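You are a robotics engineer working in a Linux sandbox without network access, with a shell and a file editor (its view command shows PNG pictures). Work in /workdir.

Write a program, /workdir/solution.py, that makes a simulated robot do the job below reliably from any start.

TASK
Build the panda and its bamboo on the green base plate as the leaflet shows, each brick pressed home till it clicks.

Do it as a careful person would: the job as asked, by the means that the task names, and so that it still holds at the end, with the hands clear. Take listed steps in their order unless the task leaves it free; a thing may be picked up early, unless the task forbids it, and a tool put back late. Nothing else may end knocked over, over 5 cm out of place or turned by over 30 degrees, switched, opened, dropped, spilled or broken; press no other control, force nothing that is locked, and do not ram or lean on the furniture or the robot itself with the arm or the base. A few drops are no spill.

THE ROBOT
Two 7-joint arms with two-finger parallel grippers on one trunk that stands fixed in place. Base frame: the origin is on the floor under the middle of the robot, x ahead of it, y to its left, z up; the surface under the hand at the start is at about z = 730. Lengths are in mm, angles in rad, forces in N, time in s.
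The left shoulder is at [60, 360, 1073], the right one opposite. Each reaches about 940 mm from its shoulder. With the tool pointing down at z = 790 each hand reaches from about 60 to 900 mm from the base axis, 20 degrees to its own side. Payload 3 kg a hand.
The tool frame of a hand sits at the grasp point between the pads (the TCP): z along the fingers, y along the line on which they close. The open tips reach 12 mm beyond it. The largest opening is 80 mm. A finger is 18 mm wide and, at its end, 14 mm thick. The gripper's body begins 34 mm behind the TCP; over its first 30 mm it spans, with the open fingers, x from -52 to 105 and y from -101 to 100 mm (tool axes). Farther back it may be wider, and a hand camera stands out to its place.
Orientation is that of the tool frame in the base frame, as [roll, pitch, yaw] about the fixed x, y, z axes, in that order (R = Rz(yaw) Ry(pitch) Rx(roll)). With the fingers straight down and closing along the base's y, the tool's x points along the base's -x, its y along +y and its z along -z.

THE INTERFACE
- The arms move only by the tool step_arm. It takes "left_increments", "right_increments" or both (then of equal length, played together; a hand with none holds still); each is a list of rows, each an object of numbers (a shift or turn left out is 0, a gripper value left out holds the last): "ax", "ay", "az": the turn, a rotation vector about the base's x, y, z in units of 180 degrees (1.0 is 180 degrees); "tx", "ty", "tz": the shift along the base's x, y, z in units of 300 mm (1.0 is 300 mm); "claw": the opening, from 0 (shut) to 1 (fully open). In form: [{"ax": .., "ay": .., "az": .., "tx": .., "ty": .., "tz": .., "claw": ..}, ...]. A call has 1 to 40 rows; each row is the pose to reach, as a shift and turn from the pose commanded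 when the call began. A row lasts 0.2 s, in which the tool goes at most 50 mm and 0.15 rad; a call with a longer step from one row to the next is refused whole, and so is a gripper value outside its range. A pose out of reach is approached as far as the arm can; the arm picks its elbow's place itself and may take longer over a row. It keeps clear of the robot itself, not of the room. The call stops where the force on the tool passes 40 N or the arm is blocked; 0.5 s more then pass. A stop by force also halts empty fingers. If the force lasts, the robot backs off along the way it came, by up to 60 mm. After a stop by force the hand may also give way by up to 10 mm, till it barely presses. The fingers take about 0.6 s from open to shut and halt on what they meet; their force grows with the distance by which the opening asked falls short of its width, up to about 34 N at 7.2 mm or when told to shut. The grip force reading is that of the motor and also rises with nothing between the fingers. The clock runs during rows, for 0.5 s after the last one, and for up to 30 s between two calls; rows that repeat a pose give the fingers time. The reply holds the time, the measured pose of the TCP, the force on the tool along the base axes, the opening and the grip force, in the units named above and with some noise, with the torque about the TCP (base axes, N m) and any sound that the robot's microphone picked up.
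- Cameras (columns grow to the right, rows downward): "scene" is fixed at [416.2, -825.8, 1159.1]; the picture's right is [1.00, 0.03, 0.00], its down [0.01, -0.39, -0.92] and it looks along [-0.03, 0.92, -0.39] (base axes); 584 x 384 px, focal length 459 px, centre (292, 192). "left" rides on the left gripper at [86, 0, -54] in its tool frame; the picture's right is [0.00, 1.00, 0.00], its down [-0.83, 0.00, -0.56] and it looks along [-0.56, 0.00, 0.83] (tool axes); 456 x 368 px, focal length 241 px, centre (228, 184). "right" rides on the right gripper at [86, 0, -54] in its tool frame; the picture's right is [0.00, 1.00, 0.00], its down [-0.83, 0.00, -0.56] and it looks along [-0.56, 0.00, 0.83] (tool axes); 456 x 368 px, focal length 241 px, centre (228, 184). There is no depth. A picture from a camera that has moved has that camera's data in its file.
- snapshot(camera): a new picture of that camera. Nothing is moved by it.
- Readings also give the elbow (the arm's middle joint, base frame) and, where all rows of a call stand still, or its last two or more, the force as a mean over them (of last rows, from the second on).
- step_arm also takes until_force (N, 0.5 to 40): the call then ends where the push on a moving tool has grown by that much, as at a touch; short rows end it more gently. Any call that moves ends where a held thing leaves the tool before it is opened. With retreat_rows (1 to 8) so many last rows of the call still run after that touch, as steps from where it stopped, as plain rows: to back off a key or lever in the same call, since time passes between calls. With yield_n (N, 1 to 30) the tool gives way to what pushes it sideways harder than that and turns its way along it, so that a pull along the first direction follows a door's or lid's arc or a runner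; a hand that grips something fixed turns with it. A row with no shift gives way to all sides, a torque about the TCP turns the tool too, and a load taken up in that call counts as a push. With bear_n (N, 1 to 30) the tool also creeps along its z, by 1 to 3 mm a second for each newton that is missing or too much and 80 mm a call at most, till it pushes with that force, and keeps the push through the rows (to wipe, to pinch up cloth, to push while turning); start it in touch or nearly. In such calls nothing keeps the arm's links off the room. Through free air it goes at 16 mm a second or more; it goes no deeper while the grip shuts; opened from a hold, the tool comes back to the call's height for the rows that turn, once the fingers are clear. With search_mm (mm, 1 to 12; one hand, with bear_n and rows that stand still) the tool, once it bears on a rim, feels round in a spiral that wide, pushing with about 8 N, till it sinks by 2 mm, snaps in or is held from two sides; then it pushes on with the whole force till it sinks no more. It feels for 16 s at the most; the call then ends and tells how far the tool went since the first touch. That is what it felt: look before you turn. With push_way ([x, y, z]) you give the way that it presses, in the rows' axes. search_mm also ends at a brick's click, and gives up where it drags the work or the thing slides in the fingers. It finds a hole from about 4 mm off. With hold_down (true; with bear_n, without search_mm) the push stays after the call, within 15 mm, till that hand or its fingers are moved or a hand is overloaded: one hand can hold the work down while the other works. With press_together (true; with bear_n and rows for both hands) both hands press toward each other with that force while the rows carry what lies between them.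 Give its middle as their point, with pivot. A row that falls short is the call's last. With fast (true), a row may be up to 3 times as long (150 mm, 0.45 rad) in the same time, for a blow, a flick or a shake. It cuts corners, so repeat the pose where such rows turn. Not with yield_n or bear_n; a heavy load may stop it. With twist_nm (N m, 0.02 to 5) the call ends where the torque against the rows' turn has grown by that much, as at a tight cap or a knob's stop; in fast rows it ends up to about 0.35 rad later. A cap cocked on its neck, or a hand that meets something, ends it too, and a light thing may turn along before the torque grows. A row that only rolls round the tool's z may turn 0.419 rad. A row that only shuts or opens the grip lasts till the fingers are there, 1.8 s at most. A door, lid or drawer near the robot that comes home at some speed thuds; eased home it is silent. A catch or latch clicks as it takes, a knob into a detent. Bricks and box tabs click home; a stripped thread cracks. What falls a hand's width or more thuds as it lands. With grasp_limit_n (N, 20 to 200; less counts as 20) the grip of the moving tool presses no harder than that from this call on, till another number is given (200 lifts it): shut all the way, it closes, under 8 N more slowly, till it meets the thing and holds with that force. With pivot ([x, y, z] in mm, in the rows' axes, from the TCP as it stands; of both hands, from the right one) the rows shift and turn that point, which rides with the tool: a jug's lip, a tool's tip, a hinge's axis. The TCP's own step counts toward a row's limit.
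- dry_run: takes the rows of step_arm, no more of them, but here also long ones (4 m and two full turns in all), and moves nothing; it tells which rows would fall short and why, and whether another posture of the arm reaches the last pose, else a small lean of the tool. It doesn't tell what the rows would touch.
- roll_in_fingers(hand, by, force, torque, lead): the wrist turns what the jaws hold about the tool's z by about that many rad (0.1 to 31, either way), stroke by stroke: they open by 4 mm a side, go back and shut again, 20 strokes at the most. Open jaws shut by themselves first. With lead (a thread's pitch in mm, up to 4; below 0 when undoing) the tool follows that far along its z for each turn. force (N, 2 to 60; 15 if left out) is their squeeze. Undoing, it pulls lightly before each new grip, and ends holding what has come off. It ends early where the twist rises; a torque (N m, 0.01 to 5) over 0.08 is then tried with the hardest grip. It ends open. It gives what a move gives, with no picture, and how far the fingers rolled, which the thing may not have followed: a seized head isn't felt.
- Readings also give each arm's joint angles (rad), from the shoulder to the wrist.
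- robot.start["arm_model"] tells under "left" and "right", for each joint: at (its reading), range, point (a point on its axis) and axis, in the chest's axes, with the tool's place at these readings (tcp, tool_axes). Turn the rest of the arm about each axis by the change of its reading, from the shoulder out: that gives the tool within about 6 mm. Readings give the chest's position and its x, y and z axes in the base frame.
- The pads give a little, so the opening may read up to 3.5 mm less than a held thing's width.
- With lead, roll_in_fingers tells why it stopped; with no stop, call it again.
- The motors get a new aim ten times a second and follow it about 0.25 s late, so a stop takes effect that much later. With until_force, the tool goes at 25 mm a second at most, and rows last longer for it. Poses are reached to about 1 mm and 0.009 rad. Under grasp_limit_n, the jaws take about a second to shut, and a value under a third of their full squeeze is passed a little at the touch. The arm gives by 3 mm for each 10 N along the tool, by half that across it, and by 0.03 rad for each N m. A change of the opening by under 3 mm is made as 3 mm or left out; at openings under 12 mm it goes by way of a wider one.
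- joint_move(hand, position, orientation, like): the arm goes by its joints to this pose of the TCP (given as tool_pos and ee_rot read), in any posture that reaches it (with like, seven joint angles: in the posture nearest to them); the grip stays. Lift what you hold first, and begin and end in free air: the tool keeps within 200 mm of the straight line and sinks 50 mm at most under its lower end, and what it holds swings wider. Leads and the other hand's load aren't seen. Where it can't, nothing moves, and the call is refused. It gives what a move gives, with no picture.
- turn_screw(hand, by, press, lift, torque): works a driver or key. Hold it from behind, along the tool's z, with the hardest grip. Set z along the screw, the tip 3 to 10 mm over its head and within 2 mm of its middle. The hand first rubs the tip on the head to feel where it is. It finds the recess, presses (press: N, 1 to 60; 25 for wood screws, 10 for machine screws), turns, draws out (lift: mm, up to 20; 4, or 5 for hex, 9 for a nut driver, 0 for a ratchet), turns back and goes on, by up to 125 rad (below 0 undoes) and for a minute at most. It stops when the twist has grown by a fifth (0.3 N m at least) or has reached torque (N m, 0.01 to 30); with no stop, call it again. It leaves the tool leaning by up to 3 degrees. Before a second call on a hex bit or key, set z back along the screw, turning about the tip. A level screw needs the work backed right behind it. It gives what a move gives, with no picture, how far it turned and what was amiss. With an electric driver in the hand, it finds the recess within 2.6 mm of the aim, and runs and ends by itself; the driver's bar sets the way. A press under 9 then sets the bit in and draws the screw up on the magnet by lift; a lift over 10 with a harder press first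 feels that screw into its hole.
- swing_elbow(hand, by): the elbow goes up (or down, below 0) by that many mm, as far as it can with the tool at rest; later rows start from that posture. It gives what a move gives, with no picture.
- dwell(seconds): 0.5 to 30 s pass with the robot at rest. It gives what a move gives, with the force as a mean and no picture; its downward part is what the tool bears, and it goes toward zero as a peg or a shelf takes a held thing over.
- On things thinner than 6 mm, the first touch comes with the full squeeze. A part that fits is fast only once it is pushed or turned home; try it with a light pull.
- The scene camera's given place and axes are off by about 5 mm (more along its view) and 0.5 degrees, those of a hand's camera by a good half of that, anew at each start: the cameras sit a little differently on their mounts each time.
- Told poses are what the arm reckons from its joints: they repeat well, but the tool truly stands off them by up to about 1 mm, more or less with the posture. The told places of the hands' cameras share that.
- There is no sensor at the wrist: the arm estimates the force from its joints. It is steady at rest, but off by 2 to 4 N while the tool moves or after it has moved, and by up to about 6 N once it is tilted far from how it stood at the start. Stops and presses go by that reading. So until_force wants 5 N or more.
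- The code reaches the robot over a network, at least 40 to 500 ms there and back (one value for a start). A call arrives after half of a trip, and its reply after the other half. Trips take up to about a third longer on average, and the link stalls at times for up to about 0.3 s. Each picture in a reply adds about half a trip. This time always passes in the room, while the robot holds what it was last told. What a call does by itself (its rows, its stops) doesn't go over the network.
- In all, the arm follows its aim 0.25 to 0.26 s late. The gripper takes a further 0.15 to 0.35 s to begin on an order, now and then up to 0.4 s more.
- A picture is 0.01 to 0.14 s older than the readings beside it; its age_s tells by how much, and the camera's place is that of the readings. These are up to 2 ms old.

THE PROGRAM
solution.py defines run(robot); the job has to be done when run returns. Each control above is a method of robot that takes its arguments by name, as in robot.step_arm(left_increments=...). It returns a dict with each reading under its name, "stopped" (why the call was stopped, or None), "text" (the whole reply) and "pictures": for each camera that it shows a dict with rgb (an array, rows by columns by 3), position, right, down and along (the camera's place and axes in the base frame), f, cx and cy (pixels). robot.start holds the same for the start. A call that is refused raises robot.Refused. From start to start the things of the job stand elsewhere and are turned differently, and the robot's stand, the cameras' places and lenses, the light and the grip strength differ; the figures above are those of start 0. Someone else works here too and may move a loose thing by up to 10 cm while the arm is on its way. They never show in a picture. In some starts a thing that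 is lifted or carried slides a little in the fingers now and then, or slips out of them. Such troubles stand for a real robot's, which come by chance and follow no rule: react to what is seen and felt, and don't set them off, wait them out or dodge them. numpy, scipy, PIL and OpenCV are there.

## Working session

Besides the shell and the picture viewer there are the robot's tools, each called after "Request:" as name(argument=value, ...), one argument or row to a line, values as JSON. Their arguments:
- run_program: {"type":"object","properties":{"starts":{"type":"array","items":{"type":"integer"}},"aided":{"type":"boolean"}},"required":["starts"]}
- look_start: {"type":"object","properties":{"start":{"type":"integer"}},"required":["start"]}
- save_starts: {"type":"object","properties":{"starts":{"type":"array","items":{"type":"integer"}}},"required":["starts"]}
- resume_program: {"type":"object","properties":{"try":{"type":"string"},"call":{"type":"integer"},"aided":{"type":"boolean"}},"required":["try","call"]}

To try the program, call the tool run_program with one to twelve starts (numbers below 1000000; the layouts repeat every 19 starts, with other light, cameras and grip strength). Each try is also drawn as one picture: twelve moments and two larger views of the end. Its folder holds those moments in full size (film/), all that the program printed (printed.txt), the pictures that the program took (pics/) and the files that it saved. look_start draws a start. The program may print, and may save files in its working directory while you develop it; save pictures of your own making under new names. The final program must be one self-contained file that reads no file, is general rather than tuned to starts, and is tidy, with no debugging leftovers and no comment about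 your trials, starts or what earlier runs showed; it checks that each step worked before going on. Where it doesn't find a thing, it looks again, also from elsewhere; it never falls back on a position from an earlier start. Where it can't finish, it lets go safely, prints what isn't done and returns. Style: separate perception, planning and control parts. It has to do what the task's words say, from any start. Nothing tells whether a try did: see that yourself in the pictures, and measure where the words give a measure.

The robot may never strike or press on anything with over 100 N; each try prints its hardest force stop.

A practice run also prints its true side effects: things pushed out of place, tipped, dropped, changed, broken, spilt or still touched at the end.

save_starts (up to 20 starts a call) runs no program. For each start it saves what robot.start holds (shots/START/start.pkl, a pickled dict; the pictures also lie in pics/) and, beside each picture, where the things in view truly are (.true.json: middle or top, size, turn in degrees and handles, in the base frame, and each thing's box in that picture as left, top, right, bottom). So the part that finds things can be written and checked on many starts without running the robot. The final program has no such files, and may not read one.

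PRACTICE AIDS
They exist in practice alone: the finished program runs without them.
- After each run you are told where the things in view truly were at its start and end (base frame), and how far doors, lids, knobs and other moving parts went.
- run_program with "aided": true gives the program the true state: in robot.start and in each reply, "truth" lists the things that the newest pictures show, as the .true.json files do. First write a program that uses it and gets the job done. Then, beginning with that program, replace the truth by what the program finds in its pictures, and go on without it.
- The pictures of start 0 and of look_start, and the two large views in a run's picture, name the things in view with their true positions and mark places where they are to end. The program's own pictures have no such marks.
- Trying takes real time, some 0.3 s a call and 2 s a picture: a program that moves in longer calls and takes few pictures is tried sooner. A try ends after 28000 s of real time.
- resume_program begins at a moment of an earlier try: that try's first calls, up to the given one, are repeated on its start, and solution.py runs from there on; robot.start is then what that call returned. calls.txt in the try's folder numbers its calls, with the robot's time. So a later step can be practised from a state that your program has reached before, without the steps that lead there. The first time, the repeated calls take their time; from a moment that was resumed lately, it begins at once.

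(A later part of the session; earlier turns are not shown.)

Request:
run_program(
  starts=[49,53,46,57,54,58,59,60],
)

```text
start 49: the program crashed; ended at 659 s after 353 calls; force stops 0; side effects: none; picture: runs/033_start49/film.png
truly, at the start (base frame, mm): green base plate middle [405.0, 86.0, 741.0], turned 91.0 degrees; white two-by-two brick middle [258.0, 516.0, 748.0], turned 55.0 degrees; black two-by-four brick middle [571.0, 181.0, 748.0], turned -6.0 degrees; black two-by-four brick middle [556.0, -2.0, 748.0], turned -106.0 degrees; white two-by-two building plate middle [492.0, 209.0, 741.0], turned -112.0 degrees; white two-by-two building plate middle [428.0, 376.0, 741.0], turned -65.0 degrees; white two-by-four brick middle [524.0, 500.0, 748.0], turned -30.0 degrees; black two-by-six brick middle [432.0, -62.0, 748.0], turned -116.0 degrees; white two-by-six brick middle [361.0, -209.0, 748.0], turned 178.0 degrees; white two-by-two brick middle [445.0, -279.0, 748.0], turned 20.0 degrees; black one-by-two brick middle [258.0, 422.0, 748.0], turned -73.0 degrees; black one-by-two brick middle [296.0, 86.0, 748.0], turned -14.0 degrees; white one-by-two brick middle [293.0, 201.0, 748.0], turned -137.0 degrees; white one-by-two brick middle [240.0, 383.0, 748.0], turned 180.0 degrees; white two-by-six brick middle [539.0, -243.0, 748.0], turned 157.0 degrees; black two-by-two brick middle [601.0, 75.0, 746.0], turned -56.0 degrees
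truly, at the end (base frame, mm): green base plate middle [398.0, 85.0, 741.0], turned 92.0 degrees; white two-by-two brick middle [384.0, 52.0, 831.0], turned 92.0 degrees; black two-by-four brick middle [398.0, 85.0, 754.0], turned 2.0 degrees; black two-by-four brick middle [401.0, 21.0, 754.0], turned 2.0 degrees; white two-by-two building plate middle [417.0, 22.0, 767.0], turned -88.0 degrees; white two-by-two building plate middle [414.0, 86.0, 767.0], turned -88.0 degrees; white two-by-four brick middle [383.0, 52.0, 773.0], turned -88.0 degrees; black two-by-six brick middle [383.0, 52.0, 792.0], turned -88.0 degrees; white two-by-six brick middle [383.0, 52.0, 812.0], turned 92.0 degrees; black one-by-two brick middle [284.0, 369.0, 748.0], turned -87.0 degrees; black one-by-two brick middle [385.0, 28.0, 831.0], turned 3.0 degrees; white one-by-two brick middle [293.0, 201.0, 748.0], turned -137.0 degrees; white one-by-two brick middle [240.0, 383.0, 748.0], turned 180.0 degrees; white two-by-six brick middle [539.0, -243.0, 748.0], turned 157.0 degrees; black two-by-two brick middle [601.0, 75.0, 746.0], turned -56.0 degrees; black two-by-two brick middle [451.0, 504.0, 748.0], turned -33.0 degrees
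Setback: xxxxDROP 90 60.
Setback: the brick slipped out of the fingers.
Setback: the left hand fell short of its aim.
Setback: the left hand fell short of its aim.
Setback: the left hand fell short of its aim.
Setback: the left hand fell short of its aim.
Setback: the left hand fell short of its aim.
Setback: the left hand fell short of its aim.
Setback: the left hand fell short of its aim.
Setback: the left hand fell short of its aim.
Setback: the left hand fell short of its aim.
Setback: the left hand fell short of its aim.
too many setbacks

start 53: the program ran to its end; ended at 1028 s after 504 calls; force stops 0; side effects: none; picture: runs/033_start53/film.png
truly, at the start (base frame, mm): green base plate middle [417.0, 97.0, 741.0], turned -116.0 degrees; white two-by-two brick middle [354.0, 363.0, 748.0], turned -106.0 degrees; black two-by-four brick middle [503.0, -99.0, 748.0], turned 101.0 degrees; black two-by-four brick middle [617.0, -167.0, 748.0], turned -27.0 degrees; white two-by-two building plate middle [690.0, 44.0, 741.0], turned 10.0 degrees; white two-by-two building plate middle [481.0, 406.0, 741.0], turned -88.0 degrees; white two-by-four brick middle [683.0, 293.0, 748.0], turned -130.0 degrees; black two-by-six brick middle [397.0, -95.0, 748.0], turned -161.0 degrees; white two-by-six brick middle [371.0, -273.0, 748.0], turned 101.0 degrees; white two-by-two brick middle [555.0, -270.0, 748.0], turned 127.0 degrees; black one-by-two brick middle [444.0, 347.0, 748.0], turned 103.0 degrees; black one-by-two brick middle [642.0, 228.0, 748.0], turned -174.0 degrees; white one-by-two brick middle [679.0, -151.0, 748.0], turned -78.0 degrees; white one-by-two brick middle [355.0, 435.0, 742.0], turned 148.0 degrees;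 white two-by-six brick middle [631.0, -359.0, 748.0], turned 78.0 degrees; black two-by-two brick middle [563.0, 76.0, 748.0], turned 105.0 degrees
truly, at the end (base frame, mm): green base plate middle [413.0, 102.0, 741.0], turned -117.0 degrees; black two-by-four brick middle [384.0, 45.0, 754.0], turned 153.0 degrees; black two-by-four brick middle [413.0, 102.0, 754.0], turned -27.0 degrees; white two-by-two building plate middle [398.0, 38.0, 767.0], turned -27.0 degrees; white two-by-two building plate middle [427.0, 95.0, 767.0], turned 153.0 degrees; white two-by-four brick middle [384.0, 81.0, 773.0], turned -117.0 degrees; black two-by-six brick middle [384.0, 81.0, 793.0], turned -117.0 degrees; white two-by-six brick middle [384.0, 81.0, 812.0], turned 63.0 degrees; white one-by-two brick middle [402.0, 117.0, 831.0], turned -27.0 degrees; white one-by-two brick middle [366.0, 45.0, 831.0], turned 153.0 degrees; white two-by-six brick middle [384.0, 81.0, 850.0], turned 63.0 degrees; black two-by-two brick middle [370.0, 52.0, 870.0], turned 153.0 degrees; black two-by-two brick middle [398.0, 109.0, 869.0], turned 63.0 degrees; green two-by-two brick middle [456.0, 152.0, 754.0], turned -117.0 degrees; yellow two-by-two brick middle [456.0, 152.0, 773.0], turned -27.0 degrees; green two-by-two brick middle [456.0, 152.0, 793.0], turned -117.0 degrees
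Setback: xxxxDROP 60 60.
Setback: xxxxDROP 60 60.

start 46: the program ran to its end; ended at 979 s after 566 calls; force stops 1, the hardest at 40 N; side effects: none; picture: runs/033_start46/film.png
truly, at the start (base frame, mm): green base plate middle [438.0, -213.0, 741.0], turned -176.0 degrees; white two-by-two brick middle [471.0, 218.0, 748.0], turned 134.0 degrees; black two-by-four brick middle [614.0, 103.0, 748.0], turned -120.0 degrees; black two-by-four brick middle [610.0, -273.0, 748.0], turned -29.0 degrees; white two-by-two building plate middle [583.0, 30.0, 741.0], turned -4.0 degrees; white two-by-two building plate middle [400.0, 318.0, 741.0], turned -154.0 degrees; white two-by-four brick middle [532.0, 377.0, 747.0], turned 144.0 degrees; black two-by-six brick middle [566.0, -179.0, 748.0], turned -76.0 degrees; white two-by-six brick middle [416.0, -435.0, 748.0], turned -1.0 degrees; white two-by-two brick middle [499.0, -459.0, 748.0], turned 81.0 degrees; black one-by-two brick middle [319.0, 203.0, 748.0], turned -126.0 degrees; black one-by-two brick middle [433.0, 109.0, 748.0], turned 172.0 degrees; white one-by-two brick middle [304.0, -248.0, 748.0], turned 11.0 degrees; white two-by-six brick middle [607.0, -437.0, 748.0], turned -55.0 degrees; black two-by-two brick middle [597.0, -17.0, 748.0], turned 97.0 degrees; black two-by-two brick middle [323.0, 291.0, 748.0], turned 178.0 degrees
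truly, at the end (base frame, mm): green base plate middle [432.0, -208.0, 741.0], turned -175.0 degrees; white two-by-two brick middle [399.0, -194.0, 831.0], turned -175.0 degrees; black two-by-four brick middle [432.0, -208.0, 754.0], turned -85.0 degrees; black two-by-four brick middle [368.0, -213.0, 754.0], turned 95.0 degrees; white two-by-two building plate middle [369.0, -229.0, 767.0], turned 5.0 degrees; white two-by-two building plate middle [433.0, -224.0, 767.0], turned -175.0 degrees; white two-by-four brick middle [399.0, -195.0, 773.0], turned -175.0 degrees; black two-by-six brick middle [399.0, -195.0, 793.0], turned -175.0 degrees; white two-by-six brick middle [399.0, -194.0, 812.0], turned 5.0 degrees; white two-by-two brick middle [399.0, -195.0, 754.0], turned 95.0 degrees; black one-by-two brick middle [423.0, -192.0, 831.0], turned -85.0 degrees; black one-by-two brick middle [375.0, -196.0, 831.0], turned -85.0 degrees; white one-by-two brick middle [439.0, -191.0, 831.0], turned 95.0 degrees; white one-by-two brick middle [359.0, -198.0, 831.0], turned 95.0 degrees; white two-by-six brick middle [399.0, -194.0, 850.0], turned 5.0 degrees; black two-by-two brick middle [367.0, -197.0, 870.0], turned -176.0 degrees
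Setback: xxxxDROP 60 60.
Setback: xxxxDROP 60 60.

start 57: the program ran to its end; ended at 1013 s after 693 calls; force stops 0; side effects: none; picture: runs/033_start57/film.png
truly, at the start (base frame, mm): green base plate middle [515.0, 54.0, 741.0], turned 80.0 degrees; white two-by-two brick middle [341.0, 533.0, 742.0], turned 34.0 degrees; black two-by-four brick middle [335.0, 52.0, 748.0], turned -112.0 degrees; black two-by-four brick middle [626.0, -9.0, 748.0], turned 160.0 degrees; white two-by-two building plate middle [651.0, 280.0, 739.0], turned 8.0 degrees; white two-by-two building plate middle [522.0, 477.0, 740.0], turned -57.0 degrees; white two-by-four brick middle [611.0, 463.0, 748.0], turned -60.0 degrees; black two-by-six brick middle [428.0, -160.0, 748.0], turned -89.0 degrees; white two-by-six brick middle [356.0, -230.0, 748.0], turned -91.0 degrees; white two-by-two brick middle [391.0, -334.0, 748.0], turned 122.0 degrees; black one-by-two brick middle [492.0, 410.0, 748.0], turned 35.0 degrees; black one-by-two brick middle [412.0, 199.0, 748.0], turned 119.0 degrees; white one-by-two brick middle [378.0, -141.0, 748.0], turned 130.0 degrees; white one-by-two brick middle [300.0, 387.0, 748.0], turned 78.0 degrees; white two-by-six brick middle [613.0, -287.0, 748.0], turned 73.0 degrees; black two-by-two brick middle [288.0, -137.0, 748.0], turned 76.0 degrees
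truly, at the end (base frame, mm): green base plate middle [505.0, 57.0, 741.0], turned 81.0 degrees; white two-by-two brick middle [484.0, 28.0, 831.0], turned -9.0 degrees; black two-by-four brick middle [505.0, 57.0, 754.0], turned 171.0 degrees; black two-by-four brick middle [495.0, -6.0, 754.0], turned 171.0 degrees; white two-by-two building plate middle [511.0, -8.0, 767.0], turned 172.0 degrees; white two-by-two building plate middle [521.0, 55.0, 767.0], turned -99.0 degrees; white two-by-four brick middle [484.0, 28.0, 773.0], turned -99.0 degrees; black two-by-six brick middle [484.0, 28.0, 793.0], turned -99.0 degrees; white two-by-six brick middle [484.0, 28.0, 812.0], turned -99.0 degrees; white two-by-two brick middle [484.0, 28.0, 754.0], turned 171.0 degrees; white two-by-six brick middle [484.0, 28.0, 850.0], turned 81.0 degrees; black two-by-two brick middle [479.0, -3.0, 869.0], turned 81.0 degrees; black two-by-two brick middle [489.0, 60.0, 869.0], turned -9.0 degrees; green two-by-two brick middle [530.0, 118.0, 754.0], turned 81.0 degrees; yellow two-by-two brick middle [530.0, 118.0, 773.0], turned 171.0 degrees; green two-by-two brick middle [530.0, 118.0, 793.0], turned -9.0 degrees
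Setback: xxxxDROP 90 60.
Setback: the brick slipped out of the fingers.
Setback: xxxxDROP 90 54.

start 54: the program crashed; ended at 882 s after 504 calls; force stops 0; side effects: none; picture: runs/033_start54/film.png
truly, at the start (base frame, mm): green base plate middle [505.0, 87.0, 741.0], turned 91.0 degrees; white two-by-two brick middle [572.0, 517.0, 748.0], turned -6.0 degrees; black two-by-four brick middle [514.0, 232.0, 748.0], turned 79.0 degrees; black two-by-four brick middle [375.0, 74.0, 748.0], turned 152.0 degrees; white two-by-two building plate middle [679.0, 133.0, 741.0], turned -179.0 degrees; white two-by-two building plate middle [476.0, 408.0, 741.0], turned -6.0 degrees; white two-by-four brick middle [675.0, 503.0, 748.0], turned -93.0 degrees; black two-by-six brick middle [607.0, 121.0, 748.0], turned 72.0 degrees; white two-by-six brick middle [385.0, -255.0, 748.0], turned -167.0 degrees; white two-by-two brick middle [556.0, -223.0, 748.0], turned 163.0 degrees; black one-by-two brick middle [407.0, 504.0, 748.0], turned 25.0 degrees; black one-by-two brick middle [663.0, 257.0, 748.0], turned -166.0 degrees; white one-by-two brick middle [324.0, 10.0, 746.0], turned 42.0 degrees; white one-by-two brick middle [524.0, 381.0, 748.0], turned 34.0 degrees; white two-by-six brick middle [644.0, -227.0, 748.0], turned 122.0 degrees; black two-by-two brick middle [587.0, -102.0, 748.0], turned -163.0 degrees
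truly, at the end (base frame, mm): green base plate middle [504.0, 87.0, 741.0], turned 91.0 degrees; white two-by-two brick middle [572.0, 517.0, 748.0], turned -6.0 degrees; black two-by-four brick middle [505.0, 23.0, 754.0], turned 1.0 degrees; black two-by-four brick middle [402.0, 2.0, 748.0], turned 150.0 degrees; white two-by-two building plate middle [679.0, 133.0, 741.0], turned -179.0 degrees; white two-by-two building plate middle [476.0, 408.0, 741.0], turned -6.0 degrees; white two-by-four brick middle [675.0, 503.0, 748.0], turned -93.0 degrees; black two-by-six brick middle [607.0, 121.0, 748.0], turned 72.0 degrees; white two-by-six brick middle [385.0, -255.0, 748.0], turned -167.0 degrees; white two-by-two brick middle [488.0, 55.0, 754.0], turned 1.0 degrees; black one-by-two brick middle [663.0, 257.0, 748.0], turned -166.0 degrees; white one-by-two brick middle [395.0, -37.0, 752.0], turned -112.0 degrees; white one-by-two brick middle [524.0, 381.0, 748.0], turned 34.0 degrees; white two-by-six brick middle [644.0, -227.0, 748.0], turned 122.0 degrees; black two-by-two brick middle [587.0, -102.0, 748.0], turned -163.0 degrees; black two-by-two brick middle [447.0, 341.0, 748.0], turned -32.0 degrees
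Setback: xxxxDROP 60 60.
Setback: a black 2x4 brick isn't to be found.
Setback: a black 2x4 brick isn't to be found.
Setback: a black 2x4 brick isn't to be found.
seat takes too long

start 58: the program ran to its end; ended at 875 s after 563 calls; force stops 1, the hardest at 40 N; side effects: none; picture: runs/033_start58/film.png
truly, at the start (base frame, mm): green base plate middle [483.0, 117.0, 741.0], turned -82.0 degrees; white two-by-two brick middle [560.0, 287.0, 748.0], turned -79.0 degrees; black two-by-four brick middle [651.0, 195.0, 748.0], turned 17.0 degrees; black two-by-four brick middle [404.0, -40.0, 748.0], turned 45.0 degrees; white two-by-two building plate middle [689.0, 73.0, 741.0], turned -130.0 degrees; white two-by-two building plate middle [351.0, 478.0, 740.0], turned 133.0 degrees; white two-by-four brick middle [660.0, 371.0, 748.0], turned -1.0 degrees; black two-by-six brick middle [556.0, -110.0, 748.0], turned 177.0 degrees; white two-by-six brick middle [481.0, -214.0, 748.0], turned 76.0 degrees; white two-by-two brick middle [509.0, -321.0, 748.0], turned -146.0 degrees; black one-by-two brick middle [355.0, 320.0, 748.0], turned 146.0 degrees; black one-by-two brick middle [390.0, 77.0, 748.0], turned 129.0 degrees; white one-by-two brick middle [339.0, -268.0, 748.0], turned 171.0 degrees; white one-by-two brick middle [380.0, 421.0, 748.0], turned -9.0 degrees; white two-by-six brick middle [648.0, -309.0, 748.0], turned -64.0 degrees; black two-by-two brick middle [610.0, 71.0, 748.0], turned 86.0 degrees
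truly, at the end (base frame, mm): green base plate middle [471.0, 122.0, 741.0], turned -83.0 degrees; black two-by-four brick middle [479.0, 58.0, 754.0], turned 7.0 degrees; white two-by-two building plate middle [495.0, 60.0, 767.0], turned -83.0 degrees; white two-by-two building plate middle [487.0, 124.0, 767.0], turned -173.0 degrees; white two-by-six brick middle [459.0, 88.0, 850.0], turned -83.0 degrees; black two-by-two brick middle [463.0, 56.0, 869.0], turned 97.0 degrees; black two-by-two brick middle [455.0, 120.0, 869.0], turned 97.0 degrees; green two-by-two brick middle [480.0, 187.0, 754.0], turned 97.0 degrees; yellow two-by-two brick middle [480.0, 187.0, 773.0], turned -83.0 degrees; green two-by-two brick middle [480.0, 187.0, 793.0], turned 97.0 degrees
Setback: xxxxDROP 60 60.

start 59: the program ran to its end; ended at 687 s after 484 calls; force stops 0; side effects: none; picture: runs/033_start59/film.png
truly, at the start (base frame, mm): green base plate middle [526.0, 31.0, 741.0], turned -93.0 degrees; white two-by-two brick middle [600.0, 330.0, 748.0], turned -42.0 degrees; black two-by-four brick middle [397.0, 206.0, 748.0], turned 57.0 degrees; black two-by-four brick middle [672.0, 13.0, 748.0], turned -34.0 degrees; white two-by-two building plate middle [547.0, 198.0, 741.0], turned -107.0 degrees; white two-by-two building plate middle [420.0, 423.0, 741.0], turned -6.0 degrees; white two-by-four brick middle [661.0, 370.0, 748.0], turned 78.0 degrees; black two-by-six brick middle [418.0, -75.0, 748.0], turned 83.0 degrees; white two-by-six brick middle [456.0, -352.0, 748.0], turned 55.0 degrees; white two-by-two brick middle [545.0, -281.0, 748.0], turned 79.0 degrees; black one-by-two brick middle [461.0, 485.0, 742.0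], turned -99.0 degrees; black one-by-two brick middle [651.0, 117.0, 748.0], turned 58.0 degrees; white one-by-two brick middle [581.0, -186.0, 748.0], turned 133.0 degrees; white one-by-two brick middle [478.0, 370.0, 748.0], turned 161.0 degrees; white two-by-six brick middle [677.0, -386.0, 748.0], turned -7.0 degrees; black two-by-two brick middle [749.0, 19.0, 746.0], turned -73.0 degrees
truly, at the end (base frame, mm): green base plate middle [516.0, 36.0, 741.0], turned -92.0 degrees; black two-by-four brick middle [514.0, -28.0, 754.0], turned -2.0 degrees; white two-by-two building plate middle [530.0, -29.0, 767.0], turned -92.0 degrees; white two-by-two building plate middle [532.0, 35.0, 767.0], turned -2.0 degrees; white two-by-four brick middle [499.0, 4.0, 773.0], turned 88.0 degrees; black two-by-six brick middle [499.0, 4.0, 793.0], turned 88.0 degrees; white two-by-six brick middle [499.0, 4.0, 812.0], turned 88.0 degrees; white two-by-six brick middle [498.0, 4.0, 850.0], turned 88.0 degrees; black two-by-two brick middle [499.0, 36.0, 869.0], turned 88.0 degrees; black two-by-two brick middle [497.0, -28.0, 869.0], turned 88.0 degrees; green two-by-two brick middle [534.0, 99.0, 754.0], turned -92.0 degrees; yellow two-by-two brick middle [534.0, 99.0, 773.0], turned -92.0 degrees; green two-by-two brick middle [534.0, 99.0, 793.0], turned 178.0 degrees; yellow sock middle [605.0, 544.0, 755.0], its own corners (two of the hem, then the upper outer ends) [[627.0, 572.0, 737.0], [598.0, 496.0, 738.0], [611.0, 497.0, 746.0], [549.0, 519.0, 752.0]], the middle of its top edge [602.0, 570.0, 762.0], 31% lying open; yellow sock middle [611.0, 621.0, 753.0], its own corners (two of the hem, then the upper outer ends) [[681.0, 625.0, 740.0], [587.0, 651.0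, 756.0], [593.0, 614.0, 736.0], [588.0, 574.0, 738.0]], the middle of its top edge [644.0, 612.0, 767.0], 32% lying open; blue sock tray middle [610.0, 575.0, 750.0], turned 90.0 degrees

start 60: the program ran to its end; ended at 738 s after 465 calls; force stops 0; side effects: none; picture: runs/033_start60/film.png
truly, at the start (base frame, mm): green base plate middle [484.0, -49.0, 741.0], turned 157.0 degrees; white two-by-two brick middle [411.0, 344.0, 748.0], turned -122.0 degrees; black two-by-four brick middle [457.0, 182.0, 748.0], turned 73.0 degrees; black two-by-four brick middle [718.0, -171.0, 748.0], turned 10.0 degrees; white two-by-two building plate middle [691.0, 160.0, 741.0], turned -124.0 degrees; white two-by-two building plate middle [402.0, 419.0, 741.0], turned -40.0 degrees; white two-by-four brick middle [680.0, 395.0, 748.0], turned -40.0 degrees; black two-by-six brick middle [413.0, -173.0, 748.0], turned -174.0 degrees; white two-by-six brick middle [594.0, -395.0, 748.0], turned 106.0 degrees; white two-by-two brick middle [433.0, -369.0, 748.0], turned -88.0 degrees; black one-by-two brick middle [535.0, 315.0, 748.0], turned -98.0 degrees; black one-by-two brick middle [449.0, 65.0, 748.0], turned -90.0 degrees; white one-by-two brick middle [638.0, 56.0, 748.0], turned -107.0 degrees; white one-by-two brick middle [577.0, 310.0, 748.0], turned -124.0 degrees; white two-by-six brick middle [690.0, -383.0, 748.0], turned 117.0 degrees; black two-by-two brick middle [720.0, 26.0, 748.0], turned -57.0 degrees
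truly, at the end (base frame, mm): green base plate middle [476.0, -50.0, 741.0], turned 157.0 degrees; white two-by-two brick middle [500.0, -76.0, 831.0], turned -113.0 degrees; black two-by-four brick middle [535.0, -74.0, 754.0], turned 67.0 degrees; white two-by-two building plate middle [541.0, -59.0, 767.0], turned 157.0 degrees; white two-by-two building plate middle [482.0, -35.0, 767.0], turned -23.0 degrees; white two-by-four brick middle [500.0, -77.0, 773.0], turned -23.0 degrees; black two-by-six brick middle [500.0, -76.0, 793.0], turned 157.0 degrees; white two-by-six brick middle [500.0, -76.0, 812.0], turned 157.0 degrees; white two-by-six brick middle [500.0, -76.0, 850.0], turned 157.0 degrees; black two-by-two brick middle [530.0, -88.0, 870.0], turned -113.0 degrees; black two-by-two brick middle [471.0, -63.0, 870.0], turned -113.0 degrees; green two-by-two brick middle [423.0, -10.0, 754.0], turned 68.0 degrees; yellow two-by-two brick middle [423.0, -10.0, 773.0], turned -112.0 degrees; green two-by-two brick middle [423.0, -10.0, 793.0], turned -22.0 degrees; yellow sock middle [605.0, 544.0, 755.0], its own corners (two of the hem, then the upper outer ends) [[627.0, 572.0, 737.0], [598.0, 496.0, 738.0], [611.0, 497.0, 746.0], [549.0, 519.0, 752.0]], the middle of its top edge [602.0, 570.0, 762.0], 31% lying open; yellow sock middle [611.0, 621.0, 753.0], its own corners (two of the hem, then the upper outer ends) [[681.0, 625.0, 740.0], [587.0, 651.0, 756.0], [593.0, 614.0, 736.0], [588.0, 574.0, 738.0]], the middle of its top edge [644.0, 612.0, 767.0], 32% lying open
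Setback: xxxxDROP 90 60.
```

```bash
cd /workdir && ls && wc -l src/* && ./st 033 && ./net 033
```

```text
al.py
base.py
debug.py
dev.py
ed.py
exp1.py
exp2.py
exp3.py
hs.py
lat.py
lat2.py
lean.py
lg
loc.py
loc2.py
mk.sh
net
pics
res.py
runs
sheet.py
shots
solution.py
src
st
start0
t.py
t2.py
v
x_bear.py
x_head.py
x_lean.py
x_press.py
x_pry.py
x_q.py
x_reach.py
x_res.py
x_retreat.py
   203 src/a_model.py
   313 src/b_edges.py
   151 src/c_colour.py
   122 src/d_table.py
   310 src/e_locate.py
   172 src/h_path.py
   336 src/i_grips.py
   176 src/m_arm.py
   223 src/n_scout.py
   402 src/o_builder.py
  2408 total
033_start46
 3 W2x4 L-reloc down L p(-0.2 0.7 5.5) r5.7 r5.4 r5.6 r5.4 HANGF p(-0.7 1.2 4.9) r5 r4.8 r4.9 r4.6 HANGF CLICK p(1.1 -0.9 0.6) 76s
 7 W2x6 R !DROP 60 60 EXT R p(-0.1 0.4 2.5) r2.1 r1.3 CLICK k[7]0.1 89s
 9 B1x2 R slid(-0 -1.5 0) p(-0.4 -0.4 4.8) HANGF p(-1.3 0.6 4.6) HANGF p(1.7 -0.1 4) HANGT p(2 0 1.6) CLICK k[9]-0.2 51s
14 B2x2 R p(0.1 -0.6 3.4) HANGF CLICK p(-0.4 -0.5 -0.3) !SH [0.7 -0.7 0] 4 37s
17 O2x2 L-reloc down L !DROP 60 60 EXT L-reloc down EXT L-reloc down EXT L slid(1.8 1.7 0.1) CLICK p(0.7 0.2 0.7) 185s
18 G2x2 EXT R-reloc down R CLICK p(-0.1 -0.4 0.3) LEAN[0.1 0.1] 81s
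19 E2x2
033_start49
 0 W2x2 R !DROP 90 60 EXT R-reloc down EXT R CLICK p(0.1 -0.5 0.1) 138s
 7 W2x6 L p(-0.3 0 2.4) r2.2 r1.3 slid(0.4 -1.4 14.2) HANGT p(-0.2 -1 2.9) CLICK k[7]0.0 43s
 9 B1x2 L !brick slipped out of the !left hand fell short of  !left hand fell short of  !left hand fell short of  !left hand fell short of  L-reloc down L slid(-0.1 -1.7 0.1) CLICK p(0.1 -0.2 0.1) 93s
10 B1x2 EXF EXF !left hand fell short of  !left hand fell short of  !left hand fell short of  !left hand fell short of  !left hand fell short of  !left hand fell short of  !left hand fell short of 
033_start53
 0 W2x2 L !DROP 60 60 EXT L-reloc down EXT R-reloc down EXT R CLICK p(0.1 0.6 0.1) 209s
 7 W2x6 L p(-0.6 0.4 2.4) r2.3 r1.7 r1.6 r0.5 CLICK k[7]0.3 !SH [0 -1 0] 6 49s
11 W1x2 L !DROP 60 60 EXT R-reloc down EXT L CLICK p(0.4 0.2 -0) 141s
18 G2x2 R NONE EXT R CLICK p(0.4 -0.6 0.6) LEAN[-0.1 0] 79s
19 E2x2
033_start54
 0 W2x2 SHUTIN R-reloc down R !DROP 60 60 EXT L-reloc down EXT L-reloc down EXT L CLICK p(0.2 -0 0) 187s
 2 B2x4 EXF EXF EXF EXF EXF EXF EXF !ack 2x4 brick isn't to b SEARCH EXF EXF EXF EXF EXF EXF EXF EXF !ack 2x4 brick isn't to b EXF EXF EXF EXF EXF EXF EXF !ack 2x4 brick isn't to b EXF
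033_start57
 0 W2x2 R p(-0.9 0.1 4.1) HANGF p(-0.6 0 4) HANGF p(0.8 -0.9 4.4) HANGF p(-1.7 0.3 4.4) HANGF p(-0.9 -0.8 4.5) HANGF p(-2.2 -0.6 4.7) HANGF p(2.1 -0.1 4.6) HANGF down R CLICK p(-0.1 0.2 0.5) 99s
 1 B2x4 R p(-0.3 0.1 4.3) r3.6 r2.4 r2.2 r0.9 slid(0 -3.7 0) HANGF p(-1.7 -0.2 1) CLICK k[1]0.0 40s
 4 W2x2p L-reloc down L !DROP 90 60 EXT L slid(-0.2 -2 0) p(-0.6 0.4 2.9) HANGF down L CLICK p(1.2 0.7 -0.5) 96s
 5 W2x2p L-reloc down L L-reloc down L slid(-0.1 -2.1 -0) p(0.5 -1 0.8) CLICK k[5]-0.0 58s
 6 B2x6 L L-reloc down L CLICK p(0.7 0.5 -0.3) 31s
 7 W2x6 L p(-0.3 0.4 2.3) r2.1 r1.4 r0.9 slid(-0.2 -1.7 -20.6) HANGT p(-0.7 -0.3 2.8) CLICK k[7]0.0 !SH [0.7 -0.7 0] 4 39s
10 B1x2 L slid(-0 -1.4 0) LEAN[-0.7 -0] p(-0.5 0.4 0.7) CLICK k[10]-0.2 30s
12 W1x2 L !brick slipped out of the EXT L CLICK p(-0.7 0.1 0) 53s
13 W2x6 R-reloc down R slid(-0.1 1.4 -0) p(-0.4 -0 0.1) slid(0 -1.9 -0) HANGT p(1.2 0.3 3.8) CLICK k[13]0.1 47s
17 O2x2 L p(0.1 -0.9 3.3) HANGF p(-1.2 -0.3 4.4) HANGF p(1.3 -0.4 0.3) CLICK k[17]-0.0 43s
18 G2x2 L !DROP 90 54 EXT L-reloc down EXT L-reloc down EXT L-reloc down EXT L p(0.9 0.2 4) HANGF CLICK p(0.2 -0.2 0.2) LEAN[-0 0.1] 224s
19 E2x2
033_start58
 0 W2x2 L p(0.4 -0.6 4.4) HANGF p(-1.7 0.7 4) HANGF CLICK p(0 0 -0.1) 61s
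 4 W2x2p L slid(-0.1 -2.1 0.1) p(0.7 0.8 3.9) HANGF p(-0.7 0.1 4.1) HANGF p(1.2 -0.6 1) CLICK k[4]0.1 47s
 5 W2x2p SHUTIN L-reloc down L-reloc down L slid(-1.9 -0.3 -0) p(0.7 0.9 3.5) HANGF CLICK p(0.1 0.1 -0.8) 60s
 9 B1x2 L !DROP 60 60 EXT L-reloc down EXT L-reloc down EXT L CLICK p(0.2 -0.2 0.1) 167s
15 B2x2 L CLICK p(0.1 -0.2 -0.2) !SH [1 0 0] 8 POP, POP, POP, POP LEAN[5.8 -0.1] CLICK, CLICK k LEAN[0 0.1] k[15]0.2 k[14]0.3 k[13]0.2 77s
18 G2x2 L p(0 -1.2 3.9) HANGF p(-0.3 -0 -0.1) CLICK k[18]-0.1 LEAN[0 0] 45s
19 E2x2
033_start59
 8 W2x2 R LEAN[-0.2 0.7] p(0.4 -0.3 4.2) HANGF p(-1.3 0.6 4.1) HANGF p(0.6 -0.1 4.1) HANGF p(-0.3 0.2 3.7) HANGF CLICK p(-1 -0.5 0) 51s
 9 B1x2 R LEAN[-0 0.8] CLICK p(0.1 -0.6 0.4) 16s
10 B1x2 L p(-0.6 -0.7 5) HANGF CLICK p(-1.7 -0.3 1.3) POP CLICK k[10]-0.2 40s
13 W2x6 R p(0.2 -0.3 1.7) r1.6 r1.1 CLICK k[13]0.3 !SH [1 0 0] 8 42s
15 B2x2 L-reloc down L CLICK p(-0.4 -0 -0.4) POP CLICK k[15]-0.2 48s
16 G2x2 L p(-1 0.1 4.5) HANGF p(-2.1 -0.4 4.5) HANGF CLICK p(0.8 0.1 0.3) 37s
17 O2x2 L p(0.1 -0.1 4.8) HANGF p(-1.6 0.1 4.8) HANGF CLICK p(1 -0 0.5) 33s
18 G2x2 R-reloc down L p(1.1 -0.4 4.4) HANGF CLICK p(-0 -0.4 0.4) LEAN[0 0.1] 59s
19 E2x2
033_start60
 0 W2x2 R p(0.3 0.2 3.7) HANGF p(-1.7 0.1 4) HANGF p(0.6 -0.4 4.1) HANGF CLICK p(0 0.5 0.1) 66s
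11 W1x2 L !DROP 90 60 EXT R-reloc down EXT R CLICK p(-0.1 0.6 0) 115s
13 W2x6 R p(0.2 0.4 3.1) r3 r2.2 r2.1 r1.2 CLICK k[13]0.0 !SH [0 -1 0] 4 POP LEAN[-0 0.1] CLICK k[13]-0.1 59s
18 G2x2 L CLICK p(0.5 0 0.4) LEAN[-0.1 -0.1] 22s
19 E2x2
033_start46 . . . . . . . . . . . . . . . . . . . . pops 0
033_start49 . . . . . . . . . . . pops 0
033_start53 . . . . . . . . . . . . . . . . . . . . pops 0
033_start54 . . . pops 0
033_start57 . . . . . . . . . . . . . . . . . . . . pops 0
033_start58 . . . . . . . . . . . . . . . . -2 -2 -2 -2 pops 4
033_start59 . . . . . . . . . . . . . . . . . . . . pops 2
033_start60 . . . . . . . . . . . . . . . . . . . . pops 1
```

```bash
cd /workdir && cat src/m_arm.py src/n_scout.py
```

```text
# ======================================================================================
# Control: one arm with its camera
# ======================================================================================

ARM_STIFFNESS = 1230.0      # N for each rad that the aim lies under the hand, as seen from the shoulder
OUTWARD_STRAY = 0.27        # mm for each mm that the arm gives
KNEAD_ANGLE = 0.027
SMALLEST_STEPS = np.array([1, 1, 1, 0.009, 0.009, 0.009])


class Setback(Exception):
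    """A step didn't work; the job can go on after a new look."""


class Arm:
    """Moves one hand to absolute poses and takes its pictures."""

    def __init__(self, robot, side, sounds):
        self.robot, self.side, self.sounds = robot, side, sounds
        self.sign = 1 if side == "left" else -1
        self.shoulder = np.array(robot.start["arm_model"][side]["point"][0]) + robot.start["chest position"]
        self.height_error = 0.0             # of this arm's readings against the other's
        self.read(robot.start)
        self.aim = self.tool                # the pose commanded last
        told = robot.start["pictures"][side]
        axes = Rotation.from_matrix(np.stack([told["right"], told["down"], told["along"]], 1)).as_matrix()
        self.mount = inverse(self.tool) @ pose(told["position"], axes)
        self.tint = None                    # of the mat, in this camera
        self.kind = self.held = None        # the brick in the fingers, and its pose in the tool frame
        self.bias = np.zeros(2)             # by which this hand has been missing the studs, along its x and y
        self.parked = False
        self.was_stopped = False            # by something that wasn't expected in its way

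    def read(self, reply):
        def reading(name):
            return np.array(reply[f"{self.side}_{name}"], float)
        self.tool = pose(reading("tool_pos") - self.height_error * UP, Rotation.from_euler("xyz", reading("ee_rot")).as_matrix())
        self.force = reading("wrist_force")
        self.opening = float(reading("gripper_width"))
        self.stopped = bool(reply.get("stopped"))
        self.listen(reply)
        if "left the tool" in str(reply.get("stopped")):
            self.kind = self.held = None
            self.aim = self.tool
            raise Setback("the brick slipped out of the fingers")

    def correct_height(self, error):
        self.height_error += error
        self.tool, self.aim = raised(self.tool, -error), raised(self.aim, -error)

    def listen(self, reply):
        self.sounds.extend(re.findall("click|pop", str(reply.get("heard"))))

    def rows(self, poses, opening=None):
        steps = np.array([difference(target, self.aim) for target in poses])
        for last, step in zip(steps[:-1, 3:], steps[1:, 3:]):
            if last @ step < -1:            # past half a turn, the turn is counted on
                step -= 2 * np.pi * unit(step)
        steps /= [300.0] * 3 + [np.pi] * 3
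        claw = {} if opening is None else {"claw": float(np.clip(opening / FULL_OPENING, 0, 1))}
        return {f"{self.side}_increments": [dict(zip(("tx", "ty", "tz", "ax", "ay", "az"), map(float, step)), **claw)
                                            for step in steps]}

    def play(self, poses, opening=None, **options):
        """One call through these poses. Tells whether it ran to its end."""
        self.read(self.robot.step_arm(**self.rows(poses, opening), **options))
        self.aim = self.tool if self.stopped else poses[-1]
        self.parked = False
        return not self.stopped

    def follow(self, path, opening=None):
        """Goes through the poses in free air."""
        while path:
            count = next((i for i, p in enumerate(path[:40]) if np.linalg.norm(difference(p, self.aim)[3:]) > 2.8), 40)
            if not self.play(path[:count], opening):
                self.was_stopped = True
                raise Setback(f"the {self.side} hand was stopped on its way")
            path = path[count:]
        miss = difference(self.tool, self.aim)
        if np.linalg.norm(miss[:3]) > 2.5 or np.linalg.norm(miss[3:]) > 0.02:
            self.aim = self.tool
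        if np.linalg.norm(miss[:3]) > 5 or np.linalg.norm(miss[3:]) > 0.05:
            raise Setback(f"the {self.side} hand fell short of its aim")

    def line_to(self, *targets):
        states = np.array([unwound(self, tool) for tool in (self.aim, *targets)])
        return [row for index in range(len(targets)) for row in rows_along(states[index:index + 2])]

    def route_to(self, goal, room):
        load = finger_points(0, FULL_OPENING)
        if self.kind:
            load = np.r_[load, apply(self.held, brick_surface(self.kind))]
        return plan_route(self, room, self.aim, goal, load)

    def reaches(self, *goals):
        """Whether the arm can go to these poses in turn, each time coming from above."""
        path, last = [], self.aim
        for goal in goals:
            ends = np.array([unwound(self, last), unwound(self, raised(goal, 50))])
            states = np.linspace(*ends, int(abs(ends[1, 6] - ends[0, 6]) / 0.8) + 3)[1:]
            outward = states[:-1, :2] - self.shoulder[:2]
            states[:-1, :2] += outward * np.maximum(330 / np.linalg.norm(outward, axis=1, keepdims=True) - 1, 0)
            path += [*map(wound, states), goal]
            last = goal
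        try:
            return "fall short" not in self.robot.dry_run(**self.rows(path))["text"]
        except self.robot.Refused:
            return False

    def feel_along(self, targets, step, force, opening=None):
        """Goes through the poses in steps of so many mm. Tells whether it met something on the way."""
        path = []
        for start, target in zip([self.aim, *targets], targets):
            change = difference(target, start)
            count = int(max(np.linalg.norm(change[:3]) / step, np.linalg.norm(change[3:]) / 0.06)) + 1
            path += [nudged(start, change * i / count) for i in range(1, count + 1)]
        return not self.play(path, opening, until_force=force)

    def give(self, touch):
        """The shift of aim for each N of a push straight down. The arm gives, and strays outward."""
        inward = np.r_[self.shoulder[:2] - touch[:2, 3], 0]
        return (OUTWARD_STRAY * unit(inward) - UP) * max(np.linalg.norm(inward), 440) / ARM_STIFFNESS

    def load(self, give):
        """The push that the lag of the hand behind its aim stands for."""
        return (self.aim - self.tool)[2, 3] / give[2]

    def knead(self, touch, give, force, shift=(0, 0, 0)):
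        """Bears down with the fingertips, shifts them with what is under them, and rocks them so that each stud takes the push.

        Gives the height over touch at which they came to rest. Where they meet nothing, that is 5 mm under it.
        """
        if not self.feel_along([raised(touch, -5)], 2, 5):
            self.rise(14)
            return -5.0
        loaded, tip = pose(0.7 * force * give) @ self.aim, pose((0, 0, TIP_REACH))
        self.play([loaded, *(pose(np.multiply(shift, share)) @ loaded for share in (0, 0.5, 1))])
        rocked = [self.aim @ tip @ pose(rotation=turn(KNEAD_ANGLE * np.array(corner))) @ inverse(tip)
                  for corner in ((1, 1, 0), (-1, 1, 0), (-1, -1, 0), (1, -1, 0)) for _ in range(2)]
        self.play([self.aim] * 3 + rocked + [self.aim] * 3, bear_n=force, push_way=unit(give).tolist())
        height, eased = self.tool[2, 3] - touch[2, 3], pose(-force * give) @ self.aim
        self.play([pose(force / 2 * give) @ eased, eased, raised(eased, 6), raised(eased, 14)])
        self.aim = pose(-self.load(give) * give) @ self.aim         # as far as it crept while bearing
        return height

    def rise(self, height):
        self.follow(self.line_to(raised(self.aim, height)))

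    def height_over(self, home):
        return (self.tool @ self.held - home)[2, 3]

    def trim_steps(self, target):
        """The change of aim that takes the hand from where it is to the target, in the arm's own smallest steps."""
        steps = difference(target, self.tool) / SMALLEST_STEPS
        return np.trunc(steps + 0.38 * np.sign(steps)) * SMALLEST_STEPS

    def set_fingers(self, opening):
        self.play([self.aim], opening)

    def look(self):
        reply = self.robot.snapshot(camera=self.side)
        self.listen(reply)
        view = View(reply["pictures"][self.side], self.tool, self.mount)
        for hull in finger_hulls(self.opening):
            view.hidden |= view.outline(apply(self.tool, hull), grow=3)
        return view

    def hidden_with_load(self, view):
        if self.kind is None:
            return view.hidden
        return view.hidden | view.outline(apply(self.tool @ self.held, loose_model(self.kind).corners()), grow=3)

    def camera_over(self, point, distance, yaw, lean=0.0):
        """The hand's pose in which its camera looks at the point from that far."""
        rotation = hand_rotation(yaw, lean)
        return pose(point - rotation @ apply(self.mount, (0, 0, distance)), rotation)
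# ======================================================================================
# Control: moving about and looking
# ======================================================================================

SURVEY_HEIGHT = 1030.0
SURVEY_LEAN = np.radians(20)
# Twists and leans of the hand for looking at a point. The last ones serve close to the shoulder.
VIEWPOINTS = ((0.3, 0.4), (-1.2, 0.1), (1.8, 0.1), (1.0, 0.0), (-0.5, 0.0), (2.5, 0.2), (-2.0, 0.2),
              (-2.3, -0.3), (1.5, 0.4), (-0.2, 0.55), (0.8, 0.7))


class Scout:
    """Moves one hand at a time over the table, and keeps the scene up to date."""

    def __init__(self, robot):
        self.robot, self.scene = robot, Scene()
        self.setbacks = (Setback, robot.Refused, np.linalg.LinAlgError)
        self.sounds = []
        self.arms = [Arm(robot, side, self.sounds) for side in ("right", "left")]

    def room(self):
        return Room(self.scene) if self.scene.table else None

    def go(self, arm, goal, opening=None):
        """Goes to a pose; by feel where it comes so low that a thing beside the mat could be in the way."""
        self.make_way_for(arm)
        room = self.room()
        short = room.intrusion(goal, 0, arm.opening if opening is None else opening) if room else 0
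        arm.follow(arm.route_to(raised(goal, short), room), opening)
        if short and arm.feel_along([goal], 4, 6):
            raise Setback("the hand met something on its way down")

    def park(self, arm):
        if not arm.parked:
            arm.follow(arm.route_to(pose((380, arm.sign * 500, SURVEY_HEIGHT), hand_rotation(0)), self.room()))
            arm.parked = True

    def make_way_for(self, arm):
        for other in self.arms:
            if other is not arm:
                self.park(other)

    def can_reach(self, arm, *goals):
        self.make_way_for(arm)
        return arm.reaches(*goals)

    def can_look_from(self, arm, tool):
        return strain(arm, tool) < np.inf and self.room().admits(raised(tool, -25), 0, FULL_OPENING) and self.can_reach(arm, tool)

    # ---- Getting to know the scene -----------------------------------------------------

    def survey(self, arm, shift=0.0):
        """Views of this arm's half of the table, with their colour maps."""
        views = []
        for x, y in ((390, 400), (660, 400), (660, 130), (390, 130)):
            self.go(arm, pose((x + shift, arm.sign * (y + shift), SURVEY_HEIGHT), hand_rotation(0, SURVEY_LEAN)), FULL_OPENING)
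            views.append(arm.look())
        arm.tint = arm.tint or mat_tint(views)
        return [(view, colour_maps(view, arm.tint)) for view in views]

    def explore(self):
        """Surveys the table and calibrates both cameras; begins anew if the base plate isn't seen or doesn't stay put."""
        scene, uncalibrated = self.scene, list(self.arms)
        for shift in (0, -30, 40, 0):
            looks = {arm: self.survey(arm, shift) for arm in self.arms}
            surveyed = {arm: arm.height_error for arm in self.arms}
            every = [look for own in looks.values() for look in own]
            if scene.find_plate(every):
                scene.table = TableMap(every, scene.level)
                while uncalibrated and self.calibrate(uncalibrated[-1], uncalibrated == self.arms):
                    uncalibrated.pop()
                if not uncalibrated:
                    break
        else:
            raise Setback("the base plate couldn't be made out")
        for arm in self.arms:
            for view, _ in looks[arm]:
                view.camera = raised(view.tool, surveyed[arm] - arm.height_error) @ arm.mount
        scene.table = TableMap(every, scene.level)
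        scene.take_stock(every)
        scene.table = TableMap(every, scene.level)
        scene.plate = best_front(scene, self.arms)

    def calibrate(self, arm, is_first):
        """Finds how the camera sits on the hand, from views of the base plate and a touch of its studs. Tells if it did."""
        scene, shots, level = self.scene, [], None
        easy = easy_yaw(arm, scene.plate[:3, 3]) + arm.sign * 0.4
        for twist, lean, aside in ((-1.1, 0, 45), (0, 0.3, -45), (1.1, 0, 0), (0.4, -0.2, 45), (-0.5, 0, -45), (0, 0, 0),
                                   (1.7, 0.1, 0), (-1.7, 0.1, 0)):
            yaw = easy + arm.sign * twist
            tool = arm.camera_over(scene.plate[:3, 3] + turn((0, 0, yaw))[:, 1] * aside, 185, yaw, lean)
            if len(shots) < 3 and self.can_look_from(arm, tool):
                self.go(arm, tool)
                view = arm.look()
                fit = locate_plate(view, colour_maps(view, arm.tint), scene.plate)
                if fit is None:
                    continue
                shots.append((view, fit))
                scene.set_plate(fit.pose)
                if len(shots) == 2:
                    level = self.feel_level(arm)
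        if level is None or abs(level - scene.level) > 6:
            return False
        mount, plate, discord = solve_mount(shots, arm.mount, level)
        if discord > 16:
            return False
        arm.mount = mount
        if is_first:
            scene.level = level
        arm.correct_height(level - scene.level)
        scene.set_plate(plate)
        return True

    def feel_level(self, arm):
        """The mat's level, from a touch of the base plate's studs; None if they weren't felt."""
        studs = PLATE_HEIGHT + STUD_HEIGHT + TIP_REACH
        for yaw in unwound(arm, arm.tool)[6] + np.array([0, -0.8, 0.8, -1.6, 1.6]):
            touch = pose(self.scene.plate[:3, 3] + (0, 0, studs), hand_rotation(yaw))
            if self.room().headroom(apply(touch, HAND_BODY), 4) > 4 and self.can_reach(arm, touch):
                self.go(arm, raised(touch, 20), 30)
                level = None
                if arm.feel_along([raised(touch, -8)], 2, 5):
                    arm.play([raised(arm.aim, -3)] * 2)
                    level = arm.tool[2, 3] - studs
                arm.rise(40)
                return level
        return None

    # ---- Finding things again ----------------------------------------------------------

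    def look_at(self, point, distances, count):
        """Views of a point from several sides, with their colour maps, by the hand that is the nearer."""
        looks = []
        for arm in sorted(self.arms, key=lambda arm: np.linalg.norm(arm.shoulder[:2] - point[:2]) + 150 * arm.parked):
            for twist, lean in VIEWPOINTS:
                if len(looks) == count:
                    return looks
                tools = (arm.camera_over(point, distance, easy_yaw(arm, point) + arm.sign * twist, lean) for distance in distances)
                tool = next((tool for tool in tools if self.can_look_from(arm, tool)), None)
                if tool is not None:
                    self.go(arm, tool, FULL_OPENING)
                    view = arm.look()
                    looks.append((view, colour_maps(view, arm.tint)))
        return looks

    def find_build(self, arm):
        """Looks for the base plate anew, from higher up."""
        scene = self.scene
        for yaw, distance in product(unwound(arm, arm.tool)[6] + np.array([0, 1.2, -1.2]), (330, 420)):
            tool = arm.camera_over(scene.plate[:3, 3], distance, yaw, SURVEY_LEAN * (arm.kind is None))
            if self.can_look_from(arm, tool):
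                self.go(arm, tool)
                view = arm.look()
                fit = search_build(view, scene.seats, scene.plate, arm.hidden_with_load(view))
                if fit:
                    scene.set_plate(fit.pose)
                    return
        raise Setback("the base plate isn't to be found")

    def take_in(self, looks):
        """Brings the base plate's pose and the stock up to date with these views."""
        scene = self.scene
        for view, _ in looks:
            if view.shows(view.project(apply(scene.plate, loose_model(BASE_PLATE).corners()))).all():
                fit = locate_build(view, scene.seats, scene.plate) or search_build(view, scene.seats, scene.plate)
                if fit:
                    scene.set_plate(fit.pose)
                    break
        scene.forget_gone(looks)

    def sight_lean(self):
        """How far the panda's top stands off its place, from a look at it."""
        scene = self.scene
        top = apply(scene.plate @ seat_pose(PANDA_BODY[0]), (0, 0, 80))
        for _ in range(2):
            for view, _ in self.look_at(top, (190, 240), 1):
                fit = locate_build(view, scene.seats, scene.plate)
                if fit:
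                    scene.set_plate(fit.pose)
                    return panda_lean(view, scene.seats, fit.pose)
            self.find_build(min(self.arms, key=lambda arm: arm.parked))
        raise Setback("the panda couldn't be made out")

    def examine(self, kind, place, on_build=False):
        """Looks closely for a missing brick of this colour at a place, and adds it to the stock. Tells if it is of the kind.

        On the build, its colour may not show it; there it is looked for all over, about upright.
        """
        scene = self.scene
        looks = self.look_at(place, (230, 290) if on_build else (165, 210, 270), 3)
        if len(looks) < 2:
            return False
        kinds = {kind} | {other for other in scene.needed() - scene.stock() if other.colour == kind.colour}
        seeds = [(seed, np.pi) for seed in scene.stray_places(looks, kind, place, 80)[:2]]
        seeds += [(seed, np.pi / 8) for seed in scene.perches(kind) if on_build]
        found = []
        for (seed, most_tilt), other in product(seeds, kinds):
            clearest = sorted(looks, key=lambda look: -colour_at(*look, other.colour, seed))
            found.append(locate_stray(clearest, other, seed, most_tilt, self.room().could_lie))
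        best = max(filter(None, found), key=lambda sighting: sighting.quality, default=None)
        if best is None or best.quality < 0.6:
            return False
        brick = LooseBrick([best._replace(quality=SURE)], tumbled=tilt_of(best.pose) > 0.08 or best.pose[2, 3] > scene.level + 2.5)
        scene.table.clear(brick.corners())
        scene.loose.append(brick)
        return brick.kind == kind

    def hunt(self, kind, near):
        """Looks for a brick that isn't in the stock: round a place, on the build, then all over the table."""
        scene = self.scene
        scene.sort_out()
        scene.loose = [brick for brick in scene.loose if not brick.spare]
        near = np.r_[near[:2], scene.level]
        looks = self.look_at(near, (330, 400), 2)
        self.take_in(looks)
        if any(self.examine(kind, place) for place in scene.stray_places(looks, kind, near, 230)[:3]):
            return
        if np.linalg.norm(near - scene.plate[:3, 3]) < 200 and self.examine(kind, raised(scene.plate, 30)[:3, 3], on_build=True):
            return
        looks = [look for arm in self.arms for look in self.survey(arm)]
        self.take_in(looks)
        if not any(self.examine(kind, place) for place in scene.stray_places(looks, kind, near, 1200)[:5]):
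            raise Setback(f"a {kind.name} isn't to be found")
```

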